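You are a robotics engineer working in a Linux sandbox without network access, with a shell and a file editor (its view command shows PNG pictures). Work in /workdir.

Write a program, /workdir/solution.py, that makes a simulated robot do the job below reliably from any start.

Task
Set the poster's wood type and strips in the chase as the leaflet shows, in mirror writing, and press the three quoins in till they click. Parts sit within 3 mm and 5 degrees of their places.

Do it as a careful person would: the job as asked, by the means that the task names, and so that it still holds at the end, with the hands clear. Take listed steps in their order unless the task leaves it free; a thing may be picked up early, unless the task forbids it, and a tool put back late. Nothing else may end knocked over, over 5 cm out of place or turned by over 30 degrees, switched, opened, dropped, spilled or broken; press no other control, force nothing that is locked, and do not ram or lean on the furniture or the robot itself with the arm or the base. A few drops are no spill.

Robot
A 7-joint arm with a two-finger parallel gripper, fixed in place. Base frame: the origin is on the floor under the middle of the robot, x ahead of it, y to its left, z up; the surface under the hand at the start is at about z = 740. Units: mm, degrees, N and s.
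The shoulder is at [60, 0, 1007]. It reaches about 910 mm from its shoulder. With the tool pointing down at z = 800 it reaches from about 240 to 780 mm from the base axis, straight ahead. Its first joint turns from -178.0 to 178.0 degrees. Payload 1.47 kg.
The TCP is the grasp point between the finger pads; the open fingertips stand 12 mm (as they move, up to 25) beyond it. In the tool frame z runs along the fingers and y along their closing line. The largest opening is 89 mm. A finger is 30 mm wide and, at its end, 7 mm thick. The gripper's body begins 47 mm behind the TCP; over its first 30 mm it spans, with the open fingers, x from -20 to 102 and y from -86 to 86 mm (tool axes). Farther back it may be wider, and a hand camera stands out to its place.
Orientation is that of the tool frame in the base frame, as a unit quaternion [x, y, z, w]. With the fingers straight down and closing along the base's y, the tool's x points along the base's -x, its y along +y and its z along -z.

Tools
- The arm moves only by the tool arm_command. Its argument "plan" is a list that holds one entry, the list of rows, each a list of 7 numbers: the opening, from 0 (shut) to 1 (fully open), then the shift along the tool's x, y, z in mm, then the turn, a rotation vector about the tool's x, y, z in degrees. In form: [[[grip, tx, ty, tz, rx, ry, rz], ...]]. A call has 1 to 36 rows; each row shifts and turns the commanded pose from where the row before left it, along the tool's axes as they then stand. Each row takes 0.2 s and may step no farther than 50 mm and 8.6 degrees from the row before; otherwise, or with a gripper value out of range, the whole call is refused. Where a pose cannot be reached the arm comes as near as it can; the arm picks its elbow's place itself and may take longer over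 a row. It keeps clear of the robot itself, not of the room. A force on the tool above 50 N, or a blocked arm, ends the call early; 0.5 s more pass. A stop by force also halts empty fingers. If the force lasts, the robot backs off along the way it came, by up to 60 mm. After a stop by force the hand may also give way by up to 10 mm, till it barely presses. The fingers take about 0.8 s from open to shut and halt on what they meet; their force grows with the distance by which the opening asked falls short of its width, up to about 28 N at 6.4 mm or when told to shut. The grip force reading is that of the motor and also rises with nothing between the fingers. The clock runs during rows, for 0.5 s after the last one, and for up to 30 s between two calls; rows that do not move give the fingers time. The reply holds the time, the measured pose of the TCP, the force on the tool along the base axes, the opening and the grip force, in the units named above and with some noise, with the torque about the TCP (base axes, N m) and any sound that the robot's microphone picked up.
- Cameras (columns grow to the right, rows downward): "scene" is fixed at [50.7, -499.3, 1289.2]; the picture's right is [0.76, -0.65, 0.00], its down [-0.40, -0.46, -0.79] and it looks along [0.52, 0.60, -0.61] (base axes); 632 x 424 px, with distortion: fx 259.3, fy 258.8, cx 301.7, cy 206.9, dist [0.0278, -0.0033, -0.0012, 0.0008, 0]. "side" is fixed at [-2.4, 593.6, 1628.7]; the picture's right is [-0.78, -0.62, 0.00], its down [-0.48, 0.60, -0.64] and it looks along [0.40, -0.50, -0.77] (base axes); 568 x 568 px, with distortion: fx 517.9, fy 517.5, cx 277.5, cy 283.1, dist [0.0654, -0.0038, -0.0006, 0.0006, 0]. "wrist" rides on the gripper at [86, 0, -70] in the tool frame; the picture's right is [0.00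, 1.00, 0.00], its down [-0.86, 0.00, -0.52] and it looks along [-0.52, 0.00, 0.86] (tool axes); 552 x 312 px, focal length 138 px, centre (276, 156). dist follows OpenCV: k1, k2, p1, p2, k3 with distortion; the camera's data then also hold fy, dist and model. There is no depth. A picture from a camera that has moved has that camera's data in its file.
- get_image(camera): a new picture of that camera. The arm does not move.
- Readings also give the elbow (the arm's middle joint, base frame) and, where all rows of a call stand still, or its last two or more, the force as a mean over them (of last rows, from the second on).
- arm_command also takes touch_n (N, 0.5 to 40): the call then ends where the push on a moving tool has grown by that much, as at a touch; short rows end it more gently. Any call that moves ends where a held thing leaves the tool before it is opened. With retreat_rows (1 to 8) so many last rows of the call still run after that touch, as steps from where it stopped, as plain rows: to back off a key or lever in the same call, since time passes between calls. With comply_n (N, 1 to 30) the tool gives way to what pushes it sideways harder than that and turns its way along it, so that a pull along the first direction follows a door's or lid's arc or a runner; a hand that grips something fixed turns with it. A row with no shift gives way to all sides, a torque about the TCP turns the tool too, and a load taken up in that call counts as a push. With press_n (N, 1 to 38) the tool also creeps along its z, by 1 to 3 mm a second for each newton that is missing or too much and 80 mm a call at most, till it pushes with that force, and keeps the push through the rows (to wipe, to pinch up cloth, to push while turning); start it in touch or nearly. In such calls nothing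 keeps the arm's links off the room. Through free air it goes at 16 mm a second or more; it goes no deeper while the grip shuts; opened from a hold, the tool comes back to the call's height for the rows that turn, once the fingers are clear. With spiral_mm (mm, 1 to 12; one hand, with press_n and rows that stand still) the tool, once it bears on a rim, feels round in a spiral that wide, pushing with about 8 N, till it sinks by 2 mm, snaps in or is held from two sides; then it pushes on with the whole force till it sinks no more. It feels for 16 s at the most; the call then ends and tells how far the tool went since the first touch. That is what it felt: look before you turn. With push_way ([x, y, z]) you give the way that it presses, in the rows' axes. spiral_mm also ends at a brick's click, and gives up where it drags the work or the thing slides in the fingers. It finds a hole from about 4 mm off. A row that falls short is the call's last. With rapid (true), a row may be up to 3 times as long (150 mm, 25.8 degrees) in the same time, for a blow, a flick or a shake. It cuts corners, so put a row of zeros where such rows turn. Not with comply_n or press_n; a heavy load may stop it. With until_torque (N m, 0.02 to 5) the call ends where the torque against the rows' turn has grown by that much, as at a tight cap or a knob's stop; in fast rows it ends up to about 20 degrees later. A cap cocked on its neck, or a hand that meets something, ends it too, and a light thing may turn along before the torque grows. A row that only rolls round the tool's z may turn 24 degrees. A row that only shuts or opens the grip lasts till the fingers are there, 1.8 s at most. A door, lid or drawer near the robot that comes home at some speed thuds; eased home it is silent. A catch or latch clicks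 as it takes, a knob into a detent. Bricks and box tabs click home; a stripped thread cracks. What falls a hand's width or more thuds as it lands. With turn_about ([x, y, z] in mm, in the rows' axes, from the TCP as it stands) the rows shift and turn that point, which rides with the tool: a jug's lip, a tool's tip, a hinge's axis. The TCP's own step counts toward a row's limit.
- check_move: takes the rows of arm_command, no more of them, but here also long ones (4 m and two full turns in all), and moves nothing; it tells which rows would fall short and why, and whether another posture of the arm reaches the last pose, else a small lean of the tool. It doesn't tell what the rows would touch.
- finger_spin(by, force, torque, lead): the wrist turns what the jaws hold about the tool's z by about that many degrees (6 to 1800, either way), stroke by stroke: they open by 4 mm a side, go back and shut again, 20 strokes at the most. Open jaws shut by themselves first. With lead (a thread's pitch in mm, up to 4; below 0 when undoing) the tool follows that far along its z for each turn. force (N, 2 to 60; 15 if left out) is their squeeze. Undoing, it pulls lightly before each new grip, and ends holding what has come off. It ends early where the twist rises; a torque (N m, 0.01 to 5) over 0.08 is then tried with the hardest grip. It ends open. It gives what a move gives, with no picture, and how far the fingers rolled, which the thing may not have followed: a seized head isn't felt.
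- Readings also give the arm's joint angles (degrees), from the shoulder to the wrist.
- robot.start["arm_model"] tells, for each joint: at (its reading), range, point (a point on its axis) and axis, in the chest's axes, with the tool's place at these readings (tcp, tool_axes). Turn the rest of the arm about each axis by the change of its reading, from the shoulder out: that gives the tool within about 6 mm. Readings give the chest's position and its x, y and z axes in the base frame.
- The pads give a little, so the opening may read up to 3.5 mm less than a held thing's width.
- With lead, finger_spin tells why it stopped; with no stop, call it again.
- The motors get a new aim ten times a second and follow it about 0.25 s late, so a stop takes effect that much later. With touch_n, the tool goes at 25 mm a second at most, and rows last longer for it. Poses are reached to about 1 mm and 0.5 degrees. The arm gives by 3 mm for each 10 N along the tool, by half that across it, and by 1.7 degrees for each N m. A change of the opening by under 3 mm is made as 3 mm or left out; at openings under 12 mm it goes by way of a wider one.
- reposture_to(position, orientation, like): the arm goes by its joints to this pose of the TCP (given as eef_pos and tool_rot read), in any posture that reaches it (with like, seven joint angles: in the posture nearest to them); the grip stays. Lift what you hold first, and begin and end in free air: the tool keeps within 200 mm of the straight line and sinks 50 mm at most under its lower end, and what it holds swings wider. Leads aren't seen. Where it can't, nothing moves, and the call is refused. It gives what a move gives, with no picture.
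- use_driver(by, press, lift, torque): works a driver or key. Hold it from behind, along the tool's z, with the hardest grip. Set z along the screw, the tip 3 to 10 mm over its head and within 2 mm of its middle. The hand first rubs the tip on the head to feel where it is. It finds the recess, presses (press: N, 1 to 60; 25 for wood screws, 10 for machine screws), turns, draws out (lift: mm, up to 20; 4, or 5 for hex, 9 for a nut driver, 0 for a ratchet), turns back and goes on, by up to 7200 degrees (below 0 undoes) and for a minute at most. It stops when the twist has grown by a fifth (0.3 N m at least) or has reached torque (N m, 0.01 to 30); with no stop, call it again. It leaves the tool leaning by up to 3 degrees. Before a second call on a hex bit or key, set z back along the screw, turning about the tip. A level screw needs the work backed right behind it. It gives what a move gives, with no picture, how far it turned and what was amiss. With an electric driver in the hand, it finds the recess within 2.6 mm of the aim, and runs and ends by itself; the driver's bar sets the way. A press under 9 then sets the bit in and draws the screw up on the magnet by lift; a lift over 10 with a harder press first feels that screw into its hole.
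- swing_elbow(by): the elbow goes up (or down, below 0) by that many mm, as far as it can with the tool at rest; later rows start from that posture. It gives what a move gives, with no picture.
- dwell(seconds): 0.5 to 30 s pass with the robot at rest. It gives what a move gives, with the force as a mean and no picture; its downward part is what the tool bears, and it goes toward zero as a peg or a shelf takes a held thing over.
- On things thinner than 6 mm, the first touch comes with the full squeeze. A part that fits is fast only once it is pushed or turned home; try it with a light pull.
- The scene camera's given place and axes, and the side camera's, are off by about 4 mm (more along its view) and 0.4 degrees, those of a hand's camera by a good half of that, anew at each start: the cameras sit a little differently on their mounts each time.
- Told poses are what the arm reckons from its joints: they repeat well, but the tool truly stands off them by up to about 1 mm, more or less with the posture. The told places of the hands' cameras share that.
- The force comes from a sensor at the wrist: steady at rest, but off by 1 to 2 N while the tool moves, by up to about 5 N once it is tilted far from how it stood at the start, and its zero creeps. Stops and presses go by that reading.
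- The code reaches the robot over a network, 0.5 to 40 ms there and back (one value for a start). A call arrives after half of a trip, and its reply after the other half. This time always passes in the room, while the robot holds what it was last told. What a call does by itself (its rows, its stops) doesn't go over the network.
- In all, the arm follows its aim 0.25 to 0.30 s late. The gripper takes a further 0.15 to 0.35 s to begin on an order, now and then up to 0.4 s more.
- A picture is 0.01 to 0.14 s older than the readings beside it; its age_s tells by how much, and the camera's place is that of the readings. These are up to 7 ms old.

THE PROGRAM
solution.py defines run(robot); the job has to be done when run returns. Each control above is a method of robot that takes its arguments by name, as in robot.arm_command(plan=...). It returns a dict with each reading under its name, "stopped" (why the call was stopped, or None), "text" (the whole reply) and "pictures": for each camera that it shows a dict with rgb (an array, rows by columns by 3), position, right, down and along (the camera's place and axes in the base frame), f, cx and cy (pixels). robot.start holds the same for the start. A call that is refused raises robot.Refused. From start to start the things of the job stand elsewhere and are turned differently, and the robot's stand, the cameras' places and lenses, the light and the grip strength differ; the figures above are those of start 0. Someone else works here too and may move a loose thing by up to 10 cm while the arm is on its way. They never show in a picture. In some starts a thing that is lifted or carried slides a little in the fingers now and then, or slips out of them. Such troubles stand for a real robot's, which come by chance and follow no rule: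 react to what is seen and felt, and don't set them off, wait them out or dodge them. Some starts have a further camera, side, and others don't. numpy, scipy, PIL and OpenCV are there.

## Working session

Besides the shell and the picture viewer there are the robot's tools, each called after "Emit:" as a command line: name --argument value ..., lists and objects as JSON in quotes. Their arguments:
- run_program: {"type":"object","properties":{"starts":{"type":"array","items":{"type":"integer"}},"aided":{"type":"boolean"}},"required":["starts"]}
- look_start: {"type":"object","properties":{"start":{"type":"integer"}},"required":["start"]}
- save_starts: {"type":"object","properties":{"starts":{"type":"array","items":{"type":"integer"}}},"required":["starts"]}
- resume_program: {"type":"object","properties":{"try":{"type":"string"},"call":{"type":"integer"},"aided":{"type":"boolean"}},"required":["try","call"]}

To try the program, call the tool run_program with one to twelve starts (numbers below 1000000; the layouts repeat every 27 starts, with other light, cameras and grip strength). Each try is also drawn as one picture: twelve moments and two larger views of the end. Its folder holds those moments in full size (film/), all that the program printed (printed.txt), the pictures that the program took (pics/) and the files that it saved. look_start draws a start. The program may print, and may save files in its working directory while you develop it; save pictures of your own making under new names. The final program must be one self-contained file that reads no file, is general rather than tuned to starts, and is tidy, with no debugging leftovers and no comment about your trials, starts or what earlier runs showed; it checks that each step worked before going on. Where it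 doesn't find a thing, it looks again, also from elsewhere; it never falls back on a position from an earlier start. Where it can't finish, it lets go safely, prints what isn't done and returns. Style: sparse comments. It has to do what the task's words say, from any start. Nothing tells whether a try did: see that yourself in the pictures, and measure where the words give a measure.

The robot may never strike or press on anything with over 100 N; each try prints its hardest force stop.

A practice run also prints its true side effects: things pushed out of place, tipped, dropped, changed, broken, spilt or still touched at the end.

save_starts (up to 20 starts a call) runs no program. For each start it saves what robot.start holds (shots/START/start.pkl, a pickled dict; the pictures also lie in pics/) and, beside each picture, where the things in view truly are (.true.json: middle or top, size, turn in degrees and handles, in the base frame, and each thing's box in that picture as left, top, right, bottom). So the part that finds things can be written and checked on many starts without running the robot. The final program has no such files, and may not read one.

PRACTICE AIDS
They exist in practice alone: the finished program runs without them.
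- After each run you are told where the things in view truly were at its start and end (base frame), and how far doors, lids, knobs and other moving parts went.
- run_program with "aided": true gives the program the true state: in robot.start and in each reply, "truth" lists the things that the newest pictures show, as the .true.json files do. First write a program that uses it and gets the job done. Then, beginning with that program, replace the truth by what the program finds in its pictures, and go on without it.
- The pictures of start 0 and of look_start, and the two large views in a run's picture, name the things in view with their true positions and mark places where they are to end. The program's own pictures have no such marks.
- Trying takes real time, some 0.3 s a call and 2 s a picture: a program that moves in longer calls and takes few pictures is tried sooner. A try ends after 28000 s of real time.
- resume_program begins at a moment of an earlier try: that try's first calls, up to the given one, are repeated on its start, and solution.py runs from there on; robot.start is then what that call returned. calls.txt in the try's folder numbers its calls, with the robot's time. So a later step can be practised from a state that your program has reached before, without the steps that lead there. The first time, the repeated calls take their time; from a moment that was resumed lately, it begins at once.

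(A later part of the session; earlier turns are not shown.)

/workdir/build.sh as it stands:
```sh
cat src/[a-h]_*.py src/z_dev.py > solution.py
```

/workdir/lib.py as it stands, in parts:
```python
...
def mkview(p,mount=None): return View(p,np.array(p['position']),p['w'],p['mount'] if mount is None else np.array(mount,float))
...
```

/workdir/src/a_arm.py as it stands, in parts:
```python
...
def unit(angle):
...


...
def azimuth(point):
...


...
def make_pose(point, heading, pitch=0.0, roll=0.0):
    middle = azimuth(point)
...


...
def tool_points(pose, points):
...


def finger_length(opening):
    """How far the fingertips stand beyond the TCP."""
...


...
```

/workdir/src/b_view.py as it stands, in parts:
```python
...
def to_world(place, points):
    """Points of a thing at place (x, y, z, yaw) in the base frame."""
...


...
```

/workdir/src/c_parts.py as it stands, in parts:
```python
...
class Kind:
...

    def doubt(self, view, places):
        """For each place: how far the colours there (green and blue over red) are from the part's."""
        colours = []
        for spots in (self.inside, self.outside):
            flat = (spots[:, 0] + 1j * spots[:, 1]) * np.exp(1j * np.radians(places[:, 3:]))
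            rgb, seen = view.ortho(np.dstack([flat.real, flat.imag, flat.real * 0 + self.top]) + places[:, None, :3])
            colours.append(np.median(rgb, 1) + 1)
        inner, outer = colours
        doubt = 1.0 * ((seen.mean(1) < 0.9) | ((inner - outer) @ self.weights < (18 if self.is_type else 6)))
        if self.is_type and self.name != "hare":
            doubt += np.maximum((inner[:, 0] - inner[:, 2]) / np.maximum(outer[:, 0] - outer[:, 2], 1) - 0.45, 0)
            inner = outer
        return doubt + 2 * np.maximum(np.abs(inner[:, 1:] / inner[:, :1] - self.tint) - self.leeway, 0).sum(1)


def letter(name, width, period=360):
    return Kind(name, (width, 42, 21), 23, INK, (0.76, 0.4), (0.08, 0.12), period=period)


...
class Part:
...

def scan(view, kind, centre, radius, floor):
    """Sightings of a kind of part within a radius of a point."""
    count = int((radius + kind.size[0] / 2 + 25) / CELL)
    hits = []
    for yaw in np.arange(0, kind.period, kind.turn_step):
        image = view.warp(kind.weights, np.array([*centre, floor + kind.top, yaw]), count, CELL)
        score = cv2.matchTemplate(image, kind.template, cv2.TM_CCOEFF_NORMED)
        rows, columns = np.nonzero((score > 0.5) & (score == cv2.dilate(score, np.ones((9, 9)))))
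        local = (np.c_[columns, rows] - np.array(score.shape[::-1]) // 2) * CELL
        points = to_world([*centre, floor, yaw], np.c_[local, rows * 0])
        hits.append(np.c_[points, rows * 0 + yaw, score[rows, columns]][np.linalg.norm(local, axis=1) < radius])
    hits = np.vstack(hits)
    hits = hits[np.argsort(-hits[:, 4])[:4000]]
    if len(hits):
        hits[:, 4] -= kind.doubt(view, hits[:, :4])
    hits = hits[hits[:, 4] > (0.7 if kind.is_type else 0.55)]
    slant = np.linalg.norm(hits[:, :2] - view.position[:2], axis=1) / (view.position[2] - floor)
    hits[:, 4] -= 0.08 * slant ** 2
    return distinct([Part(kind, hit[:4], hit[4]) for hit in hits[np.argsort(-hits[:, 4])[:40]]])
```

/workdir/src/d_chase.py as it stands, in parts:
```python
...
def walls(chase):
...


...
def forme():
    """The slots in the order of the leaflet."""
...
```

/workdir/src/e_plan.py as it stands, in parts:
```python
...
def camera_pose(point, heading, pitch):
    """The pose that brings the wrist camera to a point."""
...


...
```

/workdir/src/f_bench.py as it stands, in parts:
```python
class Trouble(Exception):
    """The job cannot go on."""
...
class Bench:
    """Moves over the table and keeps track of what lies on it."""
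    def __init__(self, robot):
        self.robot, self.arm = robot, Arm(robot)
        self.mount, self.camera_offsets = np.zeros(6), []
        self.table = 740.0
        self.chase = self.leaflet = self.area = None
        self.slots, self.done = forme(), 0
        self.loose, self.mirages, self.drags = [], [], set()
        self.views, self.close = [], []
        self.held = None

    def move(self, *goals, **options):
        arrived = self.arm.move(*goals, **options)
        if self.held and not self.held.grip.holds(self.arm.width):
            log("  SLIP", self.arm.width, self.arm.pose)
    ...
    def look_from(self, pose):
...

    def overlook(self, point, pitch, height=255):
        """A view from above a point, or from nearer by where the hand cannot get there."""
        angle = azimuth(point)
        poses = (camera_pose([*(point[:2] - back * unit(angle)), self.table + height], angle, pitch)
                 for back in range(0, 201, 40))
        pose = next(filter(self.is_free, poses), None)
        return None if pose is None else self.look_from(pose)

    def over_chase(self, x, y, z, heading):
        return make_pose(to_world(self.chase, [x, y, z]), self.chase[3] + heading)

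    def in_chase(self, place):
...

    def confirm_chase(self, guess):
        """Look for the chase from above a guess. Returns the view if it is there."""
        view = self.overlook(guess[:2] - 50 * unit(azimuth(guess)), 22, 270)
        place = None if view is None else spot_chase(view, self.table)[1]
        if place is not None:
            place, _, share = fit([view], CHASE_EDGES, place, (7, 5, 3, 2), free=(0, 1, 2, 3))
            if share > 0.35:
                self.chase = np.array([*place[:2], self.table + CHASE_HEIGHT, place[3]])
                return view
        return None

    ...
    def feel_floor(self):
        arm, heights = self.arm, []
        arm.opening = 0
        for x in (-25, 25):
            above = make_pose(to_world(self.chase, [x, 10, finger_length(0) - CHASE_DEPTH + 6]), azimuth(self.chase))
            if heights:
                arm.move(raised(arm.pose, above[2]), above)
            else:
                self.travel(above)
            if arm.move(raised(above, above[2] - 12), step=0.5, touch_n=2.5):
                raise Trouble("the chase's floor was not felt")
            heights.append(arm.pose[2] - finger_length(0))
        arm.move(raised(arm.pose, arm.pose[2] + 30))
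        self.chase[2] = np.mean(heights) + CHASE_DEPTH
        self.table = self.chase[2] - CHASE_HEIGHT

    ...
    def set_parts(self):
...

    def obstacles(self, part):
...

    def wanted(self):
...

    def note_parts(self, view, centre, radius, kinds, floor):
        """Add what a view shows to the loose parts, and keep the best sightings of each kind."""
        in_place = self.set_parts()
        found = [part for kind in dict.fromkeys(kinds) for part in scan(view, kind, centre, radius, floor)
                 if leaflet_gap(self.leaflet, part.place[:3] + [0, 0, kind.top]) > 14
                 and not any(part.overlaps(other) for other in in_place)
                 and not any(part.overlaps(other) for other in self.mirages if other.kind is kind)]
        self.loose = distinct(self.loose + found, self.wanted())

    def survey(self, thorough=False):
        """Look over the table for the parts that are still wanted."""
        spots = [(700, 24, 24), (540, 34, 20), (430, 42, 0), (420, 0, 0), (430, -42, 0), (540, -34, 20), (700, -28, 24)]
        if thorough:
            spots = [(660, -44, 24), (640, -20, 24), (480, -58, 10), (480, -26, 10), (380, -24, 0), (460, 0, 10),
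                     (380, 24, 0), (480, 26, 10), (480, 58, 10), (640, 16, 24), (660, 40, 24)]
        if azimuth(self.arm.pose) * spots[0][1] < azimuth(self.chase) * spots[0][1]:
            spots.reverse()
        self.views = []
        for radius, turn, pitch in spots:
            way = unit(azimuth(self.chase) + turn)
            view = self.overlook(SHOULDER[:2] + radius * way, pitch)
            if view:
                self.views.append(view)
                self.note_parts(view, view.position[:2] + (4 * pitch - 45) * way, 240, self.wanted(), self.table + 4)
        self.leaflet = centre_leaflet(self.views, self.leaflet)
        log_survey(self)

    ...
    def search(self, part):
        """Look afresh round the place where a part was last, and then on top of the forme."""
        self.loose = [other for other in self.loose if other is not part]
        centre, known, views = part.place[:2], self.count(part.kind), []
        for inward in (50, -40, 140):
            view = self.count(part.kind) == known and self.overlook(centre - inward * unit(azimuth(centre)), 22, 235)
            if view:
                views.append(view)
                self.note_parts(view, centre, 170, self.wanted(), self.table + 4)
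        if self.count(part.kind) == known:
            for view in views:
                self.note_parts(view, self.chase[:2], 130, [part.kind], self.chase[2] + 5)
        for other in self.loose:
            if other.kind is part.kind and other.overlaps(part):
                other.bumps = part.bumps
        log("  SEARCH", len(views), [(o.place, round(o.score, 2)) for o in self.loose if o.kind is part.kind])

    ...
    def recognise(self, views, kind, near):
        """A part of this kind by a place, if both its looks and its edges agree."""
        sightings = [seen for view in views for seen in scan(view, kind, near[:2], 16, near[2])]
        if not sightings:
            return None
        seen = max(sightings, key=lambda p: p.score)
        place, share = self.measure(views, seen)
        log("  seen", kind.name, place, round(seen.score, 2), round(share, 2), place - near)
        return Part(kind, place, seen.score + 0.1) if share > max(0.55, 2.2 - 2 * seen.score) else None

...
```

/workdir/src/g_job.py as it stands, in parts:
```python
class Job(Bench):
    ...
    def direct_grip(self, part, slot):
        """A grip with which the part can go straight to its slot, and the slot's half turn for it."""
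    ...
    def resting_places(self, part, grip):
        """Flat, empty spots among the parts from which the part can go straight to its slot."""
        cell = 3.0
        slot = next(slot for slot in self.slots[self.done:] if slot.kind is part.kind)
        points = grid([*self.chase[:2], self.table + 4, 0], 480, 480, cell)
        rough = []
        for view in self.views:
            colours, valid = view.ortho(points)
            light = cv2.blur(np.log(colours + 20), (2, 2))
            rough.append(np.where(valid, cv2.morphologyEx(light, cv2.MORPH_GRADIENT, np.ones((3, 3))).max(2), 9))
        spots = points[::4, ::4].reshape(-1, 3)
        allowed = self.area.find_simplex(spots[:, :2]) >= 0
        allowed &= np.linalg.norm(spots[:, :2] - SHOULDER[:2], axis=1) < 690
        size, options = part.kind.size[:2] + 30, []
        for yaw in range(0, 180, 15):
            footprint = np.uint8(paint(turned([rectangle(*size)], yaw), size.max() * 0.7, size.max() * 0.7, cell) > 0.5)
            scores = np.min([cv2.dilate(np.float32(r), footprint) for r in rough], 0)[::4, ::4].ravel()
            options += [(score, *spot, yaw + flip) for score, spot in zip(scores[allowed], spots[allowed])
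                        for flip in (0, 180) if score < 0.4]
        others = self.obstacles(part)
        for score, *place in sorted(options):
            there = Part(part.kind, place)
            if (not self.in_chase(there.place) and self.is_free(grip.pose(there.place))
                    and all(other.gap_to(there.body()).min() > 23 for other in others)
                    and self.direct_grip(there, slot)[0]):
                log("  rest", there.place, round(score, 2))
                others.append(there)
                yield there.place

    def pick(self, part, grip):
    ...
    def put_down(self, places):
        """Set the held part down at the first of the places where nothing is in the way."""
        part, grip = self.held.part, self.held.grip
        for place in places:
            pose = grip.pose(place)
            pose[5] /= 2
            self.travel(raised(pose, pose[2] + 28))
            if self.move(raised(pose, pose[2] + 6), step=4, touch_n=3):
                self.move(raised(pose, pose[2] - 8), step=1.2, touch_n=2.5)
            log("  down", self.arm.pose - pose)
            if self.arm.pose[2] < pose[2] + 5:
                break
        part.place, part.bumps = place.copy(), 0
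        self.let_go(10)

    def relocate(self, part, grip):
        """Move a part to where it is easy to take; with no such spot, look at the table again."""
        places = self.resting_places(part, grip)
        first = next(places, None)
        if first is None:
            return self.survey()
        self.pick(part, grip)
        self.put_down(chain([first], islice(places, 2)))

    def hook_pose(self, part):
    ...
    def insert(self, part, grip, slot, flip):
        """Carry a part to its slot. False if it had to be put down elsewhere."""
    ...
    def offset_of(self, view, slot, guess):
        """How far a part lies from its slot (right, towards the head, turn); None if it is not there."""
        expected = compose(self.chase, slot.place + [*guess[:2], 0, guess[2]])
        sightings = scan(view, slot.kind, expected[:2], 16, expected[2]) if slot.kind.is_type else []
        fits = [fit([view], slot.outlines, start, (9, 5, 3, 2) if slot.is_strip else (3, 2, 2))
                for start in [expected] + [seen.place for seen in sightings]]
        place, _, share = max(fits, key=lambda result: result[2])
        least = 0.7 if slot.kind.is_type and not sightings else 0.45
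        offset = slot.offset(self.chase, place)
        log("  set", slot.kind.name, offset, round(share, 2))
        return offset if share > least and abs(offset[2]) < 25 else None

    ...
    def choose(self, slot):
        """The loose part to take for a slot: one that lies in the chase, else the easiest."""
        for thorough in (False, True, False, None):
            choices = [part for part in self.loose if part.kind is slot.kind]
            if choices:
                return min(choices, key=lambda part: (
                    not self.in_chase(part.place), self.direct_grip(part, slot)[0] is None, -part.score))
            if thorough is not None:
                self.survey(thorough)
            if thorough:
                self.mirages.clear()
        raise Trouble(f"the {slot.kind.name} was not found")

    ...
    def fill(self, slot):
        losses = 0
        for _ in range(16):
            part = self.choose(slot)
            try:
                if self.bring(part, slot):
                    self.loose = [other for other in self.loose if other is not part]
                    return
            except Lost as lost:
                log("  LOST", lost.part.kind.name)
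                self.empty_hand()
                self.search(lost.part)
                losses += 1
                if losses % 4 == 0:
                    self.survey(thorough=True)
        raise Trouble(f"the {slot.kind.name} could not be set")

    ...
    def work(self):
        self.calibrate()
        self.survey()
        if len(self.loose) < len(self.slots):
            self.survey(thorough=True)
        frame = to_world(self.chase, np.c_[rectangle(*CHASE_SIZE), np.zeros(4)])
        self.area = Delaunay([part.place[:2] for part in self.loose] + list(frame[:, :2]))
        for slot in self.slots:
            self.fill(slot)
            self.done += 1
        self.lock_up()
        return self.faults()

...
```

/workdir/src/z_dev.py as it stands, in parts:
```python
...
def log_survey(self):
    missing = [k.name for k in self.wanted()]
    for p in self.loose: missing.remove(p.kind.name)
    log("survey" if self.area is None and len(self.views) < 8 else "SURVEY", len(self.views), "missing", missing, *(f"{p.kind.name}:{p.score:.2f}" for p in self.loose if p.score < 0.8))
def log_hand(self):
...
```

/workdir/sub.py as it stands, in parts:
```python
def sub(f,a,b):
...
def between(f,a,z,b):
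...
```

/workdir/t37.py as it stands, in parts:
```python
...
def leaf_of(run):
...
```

```bash
cd /workdir && cat sub.py && cat > e9.py <<'E'
from sub import *
F,G,C='src/f_bench.py','src/g_job.py','src/c_parts.py'
sub(F,'''        arm.opening = 0
        for x in (-25, 25):
            above = make_pose(to_world(self.chase, [x, 10, finger_length(0) - CHASE_DEPTH + 6]), azimuth(self.chase))''','''        arm.opening = 18
        for x in (-25, 25):
            above = make_pose(to_world(self.chase, [x, 10, finger_length(18) - CHASE_DEPTH + 6]), azimuth(self.chase))''')
sub(F,'heights.append(arm.pose[2] - finger_length(0))','heights.append(arm.pose[2] - finger_length(18))')
between(F,'    def overlook(','    def over_chase(','''    def overlook(self, point, height=250):
        """A view from above a point, or a slanting one where the hand cannot get there."""
        angle = azimuth(point)
        poses = (camera_pose([*(point[:2] - back * unit(angle)), self.table + height], angle, np.clip(23 + back / 5, 0, 35))
                 for back in sorted(range(-160, 201, 40), key=lambda back: abs(back - 1)))
        pose = next(filter(self.is_free, poses), None)
        return None if pose is None else self.look_from(pose)

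''')
sub(F,'unit(azimuth(guess)), 22, 270)','unit(azimuth(guess)), 270)')
sub(F,'unit(azimuth(centre)), 22, 235)','unit(azimuth(centre)), 235)')
between(F,'        spots = [(700, 24, 24)','        self.leaflet = centre_leaflet','''        spots = [(220, -310), (90, -300), (-40, -300), (-170, -300), (-150, 0), (-150, 300), (-20, 300), (100, 300), (220, 290)]
        if thorough:
            side = [(180, 420), (60, 190), (20, 420), (-90, 190), (-130, 410), (-210, 200)]
            spots = [(x, -y) for x, y in side] + [(-40, 0)] + side[::-1]
        spots = to_world([*self.chase[:3], self.leaflet[3]], np.c_[spots, np.zeros(len(spots))])
        self.views = []
        for spot in spots[::1 if azimuth(self.arm.pose) < azimuth(self.chase) else -1]:
            view = self.overlook(spot)
            if view:
                self.views.append(view)
                self.note_parts(view, spot[:2], 250, self.wanted(), self.table + 4)
''')
sub(F,'''        self.held = None

    def move(''','''        self.held = None
        self.lenient = False
        self.uneven, self.roughness = [], 0.16

    def move(''')
sub(F,'for part in scan(view, kind, centre, radius, floor)\n','for part in scan(view, kind, centre, radius, floor, self.lenient)\n')
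sub(F,'scan(view, kind, near[:2], 16, near[2])]','scan(view, kind, near[:2], 16, near[2], self.lenient)]')
sub(F,'''        return Part(kind, place, seen.score + 0.1) if share > max(0.55, 2.2 - 2 * seen.score) else None''',
'''        least = max(0.55, (2.0 if self.lenient else 2.2) - 2 * seen.score)
        return Part(kind, place, seen.score + 0.1) if share > least else None''')
sub(G,'scan(view, slot.kind, expected[:2], 16, expected[2]) if','scan(view, slot.kind, expected[:2], 16, expected[2], self.lenient) if')
sub(G,'for flip in (0, 180) if score < 0.4]\n        others = self.obstacles(part)','for flip in (0, 180) if score < self.roughness]\n        others = self.obstacles(part) + self.uneven')
sub(G,'''            if self.arm.pose[2] < pose[2] + 5:
                break
        part.place, part.bumps''','''            if self.arm.pose[2] < pose[2] + 5:
                break
            self.uneven.append(Part(part.kind, place))
        part.place, part.bumps''')
sub(G,'''        if first is None:
            return self.survey()
        self.pick(part, grip)
        self.put_down(chain([first], islice(places, 2)))''','''        if first is None:
            self.roughness += 0.04
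            return self.survey()
        self.pick(part, grip)
        self.put_down(chain([first], islice(places, 2), [part.place]))''')
between(G,'        for thorough in (False, True, False, None):','        raise Trouble(f"the {slot.kind.name} was not found")','''        for attempt in range(5):
            choices = [part for part in self.loose if part.kind is slot.kind]
            if choices:
                return min(choices, key=lambda part: (
                    not self.in_chase(part.place), self.direct_grip(part, slot)[0] is None, -part.score))
            if attempt == 2:
                self.lenient, self.mirages = True, []
            if attempt < 4:
                self.survey(thorough=attempt % 2 == 1)
''')
sub(G,'''                if losses % 4 == 0:
                    self.survey(thorough=True)''','''                self.lenient |= losses >= 6
                if losses % 3 == 0:
                    self.survey(thorough=losses % 2 == 1)''')
sub(G,'''        if len(self.loose) < len(self.slots):
            self.survey(thorough=True)''','''        if sum(part.score > 0.72 for part in self.loose) < len(self.slots):
            self.survey(thorough=True)''')
sub(C,'def doubt(self, view, places):','def doubt(self, view, places, lenient):')
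between(C,'        if self.is_type and self.name != "hare":','def letter(','''        amiss = 0
        if self.is_type and self.name != "hare":
            amiss = np.maximum((inner[:, 0] - inner[:, 2]) / np.maximum(outer[:, 0] - outer[:, 2], 1) - 0.45, 0)
            inner = outer
        amiss += 2 * np.maximum(np.abs(inner[:, 1:] / inner[:, :1] - self.tint) - self.leeway, 0).sum(1)
        washed_out = lenient & (inner[:, 0] > 205) & (inner[:, 2] < 0.88 * inner[:, 0])
        return doubt + np.where(washed_out, np.minimum(amiss, 0.06), amiss)


''')
sub(C,'''def scan(view, kind, centre, radius, floor):
    """Sightings of a kind of part within a radius of a point."""''','''def scan(view, kind, centre, radius, floor, lenient):
    """Sightings of a kind of part within a radius of a point. A lenient scan allows for glare and hard shadows."""''')
sub(C,'kind.doubt(view, hits[:, :4])','kind.doubt(view, hits[:, :4], lenient)')
sub(C,'(0.7 if kind.is_type else 0.55)]','(0.7 if kind.is_type else 0.55) - 0.07 * lenient]')
sub('src/z_dev.py','len(self.views) < 8','len(self.views) < 10')
E
python e9.py && cat > t51.py <<'E'
from lib import *
b=Bench.__new__(Bench); b.leaflet=None; b.held=None; b.table=740; b.look_from=lambda p:p
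for r in range(150,951,50):
    p=b.overlook(np.array([60.+r,0])); print(r,None if p is None else (round(tool_points(p,CAMERA)[0]-60),int(p[4])),end='; ')
from t37 import leaf_of
for run,idx in (('024_start88',range(8,26)),('024_start89',range(7,14))):
  P,L=leaf_of(run)
  for len_ in (False,True):
    b.chase=P[20]['chase']; b.table=b.chase[2]-21; b.leaflet=L; b.slots,b.done,b.loose,b.mirages,b.lenient=forme(),0,[],[],len_
    for i in idx:
        v=mkview(P[i]); b.note_parts(v,v.position[:2]+(4*P[i]['pose'][4]-92)*unit(azimuth(v.position)),250,b.wanted(),b.table+4)
    print('\n',run,len_,[(p.kind.name,*p.place[:2].round().astype(int).tolist(),round(float(p.score),2)) for p in b.loose])
E
python t51.py
```

```text
def sub(f,a,b):
    f='/workdir/src/'+f; s=open(f).read(); assert s.count(a)==1,(f,a,s.count(a)); open(f,'w').write(s.replace(a,b))
def between(f,a,z,b):
    f='/workdir/src/'+f; s=open(f).read(); assert s.count(a)==1,(f,a,s.count(a)); i=s.index(a); j=s.index(z,i+1) if z else len(s); open(f,'w').write(s[:i]+b+s[j:])Traceback (most recent call last):
  File "/workdir/e9.py", line 3, in <module>
    sub(F,'''        arm.opening = 0
    ~~~^^^^^^^^^^^^^^^^^^^^^^^^^^^^^
            for x in (-25, 25):
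            ^^^^^^^^^^^^^^^^^^^
                above = make_pose(to_world(self.chase, [x, 10, finger_length(0) - CHASE_DEPTH + 6]), azimuth(self.chase))''','''        arm.opening = 18
                ^^^^^^^^^^^^^^^^^^^^^^^^^^^^^^^^^^^^^^^^^^^^^^^^^^^^^^^^^^^^^^^^^^^^^^^^^^^^^^^^^^^^^^^^^^^^^^^^^^^^^^^^^^^^^^^^^^^^^^^^^^^^^^^^^^^^^^^^
            for x in (-25, 25):
            ^^^^^^^^^^^^^^^^^^^
                above = make_pose(to_world(self.chase, [x, 10, finger_length(18) - CHASE_DEPTH + 6]), azimuth(self.chase))''')
                ^^^^^^^^^^^^^^^^^^^^^^^^^^^^^^^^^^^^^^^^^^^^^^^^^^^^^^^^^^^^^^^^^^^^^^^^^^^^^^^^^^^^^^^^^^^^^^^^^^^^^^^^^^^^^^
  File "/workdir/sub.py", line 2, in sub
    f='/workdir/src/'+f; s=open(f).read(); assert s.count(a)==1,(f,a,s.count(a)); open(f,'w').write(s.replace(a,b))
                           ~~~~^^^
FileNotFoundError: [Errno 2] No such file or directory: '/workdir/src/src/f_bench.py'
python3.13: can't open file '/workdir/t51.py': [Errno 2] No such file or directory
```

```bash
cd /workdir && sed -i "s#'src/#'#g" e9.py && python e9.py && cat > t51.py <<'E'
from lib import *
b=Bench.__new__(Bench); b.leaflet=None; b.held=None; b.table=740; b.look_from=lambda p:p
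for r in range(150,951,50):
    p=b.overlook(np.array([60.+r,0])); print(r,None if p is None else (round(tool_points(p,CAMERA)[0]-60),int(p[4])),end='; ')
from t37 import leaf_of
for run,idx in (('024_start88',range(8,26)),('024_start89',range(7,14))):
  P,L=leaf_of(run)
  for len_ in (False,True):
    b.chase=P[20]['chase']; b.table=b.chase[2]-21; b.leaflet=L; b.slots,b.done,b.loose,b.mirages,b.lenient=forme(),0,[],[],len_
    for i in idx:
        v=mkview(P[i]); b.note_parts(v,v.position[:2]+(4*P[i]['pose'][4]-92)*unit(azimuth(v.position)),250,b.wanted(),b.table+4)
    print('\n',run,len_,*[f"{p.kind.name} {p.place[0]:.0f},{p.place[1]:.0f} {p.score:.2f};" for p in b.loose])
E
python t51.py
```

```text
150 (310, 0); 200 (320, 0); 250 (330, 7); 300 (340, 15); 350 (350, 23); 400 (400, 23); 450 (450, 23); 500 (500, 23); 550 (550, 23); 600 (600, 23); 650 (650, 23); 700 (700, 23); 750 (750, 23); 800 (800, 23); 850 (850, 23); 900 (860, 31); 950 (870, 35); 
 024_start88 False long strip 476,-274 0.97; long strip 651,-275 0.94; short quoin 361,-321 0.94; O 642,254 0.93; long quoin 419,-379 0.92; rule 529,-303 0.91; reglet 560,-273 0.91; D 555,271 0.91; hare 551,402 0.90; short quoin 400,-134 0.90; O 635,363 0.90; dark strip 429,-273 0.90; dark strip 603,-272 0.89; E 486,254 0.87; N 385,411 0.77; S 450,414 0.77; T 717,504 0.70; I 398,-149 0.87;

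 024_start88 True long strip 476,-274 0.97; long strip 651,-275 0.94; short quoin 361,-321 0.94; O 642,254 0.93; long quoin 419,-379 0.92; rule 529,-303 0.91; reglet 560,-273 0.91; D 555,271 0.91; hare 551,402 0.90; short quoin 400,-134 0.90; O 635,363 0.90; dark strip 429,-273 0.90; dark strip 603,-272 0.89; E 486,254 0.87; T 383,338 0.82; S 450,414 0.80; P 476,326 0.80; N 385,411 0.77; U 551,327 0.74; I 398,-149 0.87;

 024_start89 False long strip 429,-243 0.96; dark strip 555,-241 0.95; long strip 603,-241 0.95; dark strip 381,-241 0.93; short quoin 333,-237 0.91; hare 492,440 0.91; reglet 513,-242 0.91; long quoin 332,-312 0.91; T 388,374 0.89; U 492,365 0.89; S 418,441 0.88; E 391,321 0.88; P 583,464 0.87; D 513,306 0.86; O 582,265 0.81; rule 474,-242 0.81; O 719,368 0.81; N 319,438 0.76; short quoin 394,58 0.64; I 317,277 0.77;

 024_start89 True long strip 429,-243 0.96; dark strip 555,-241 0.95; long strip 603,-241 0.95; dark strip 381,-241 0.93; short quoin 333,-237 0.91; hare 492,440 0.91; reglet 513,-242 0.91; long quoin 332,-312 0.91; T 388,374 0.89; U 492,365 0.89; S 418,441 0.88; E 391,321 0.88; P 583,464 0.87; D 513,306 0.86; O 582,265 0.81; rule 474,-242 0.81; O 719,368 0.81; N 319,438 0.76; short quoin 394,58 0.64; I 317,277 0.77;
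```

```bash
cd /workdir && python - <<'E'
from sub import *
sub('f_bench.py','''        in_place = self.set_parts()
''','''        in_place = self.set_parts() + walls(self.chase)
''')
E
python - <<'E'
import sys; sys.path.insert(0,'/workdir')
from t37 import *
b=Bench.__new__(Bench); P,L=leaf_of('024_start89')
b.chase=P[20]['chase']; b.table=b.chase[2]-21; b.leaflet=L; b.slots,b.done,b.loose,b.mirages,b.lenient=forme(),0,[],[],False
for i in range(7,14):
    v=mkview(P[i]); b.note_parts(v,v.position[:2]+(4*P[i]['pose'][4]-92)*unit(azimuth(v.position)),250,[KINDS['short quoin']],b.table+4)
print([(p.place,p.score) for p in b.loose])
E
sh build.sh
```

```text
[(array([ 332.6 , -236.57,  743.9 ,   90.  ]), np.float64(0.9149906863997923)), (array([ 332.6 , -307.07,  743.9 ,   90.  ]), np.float64(0.7980611526606152))]
```

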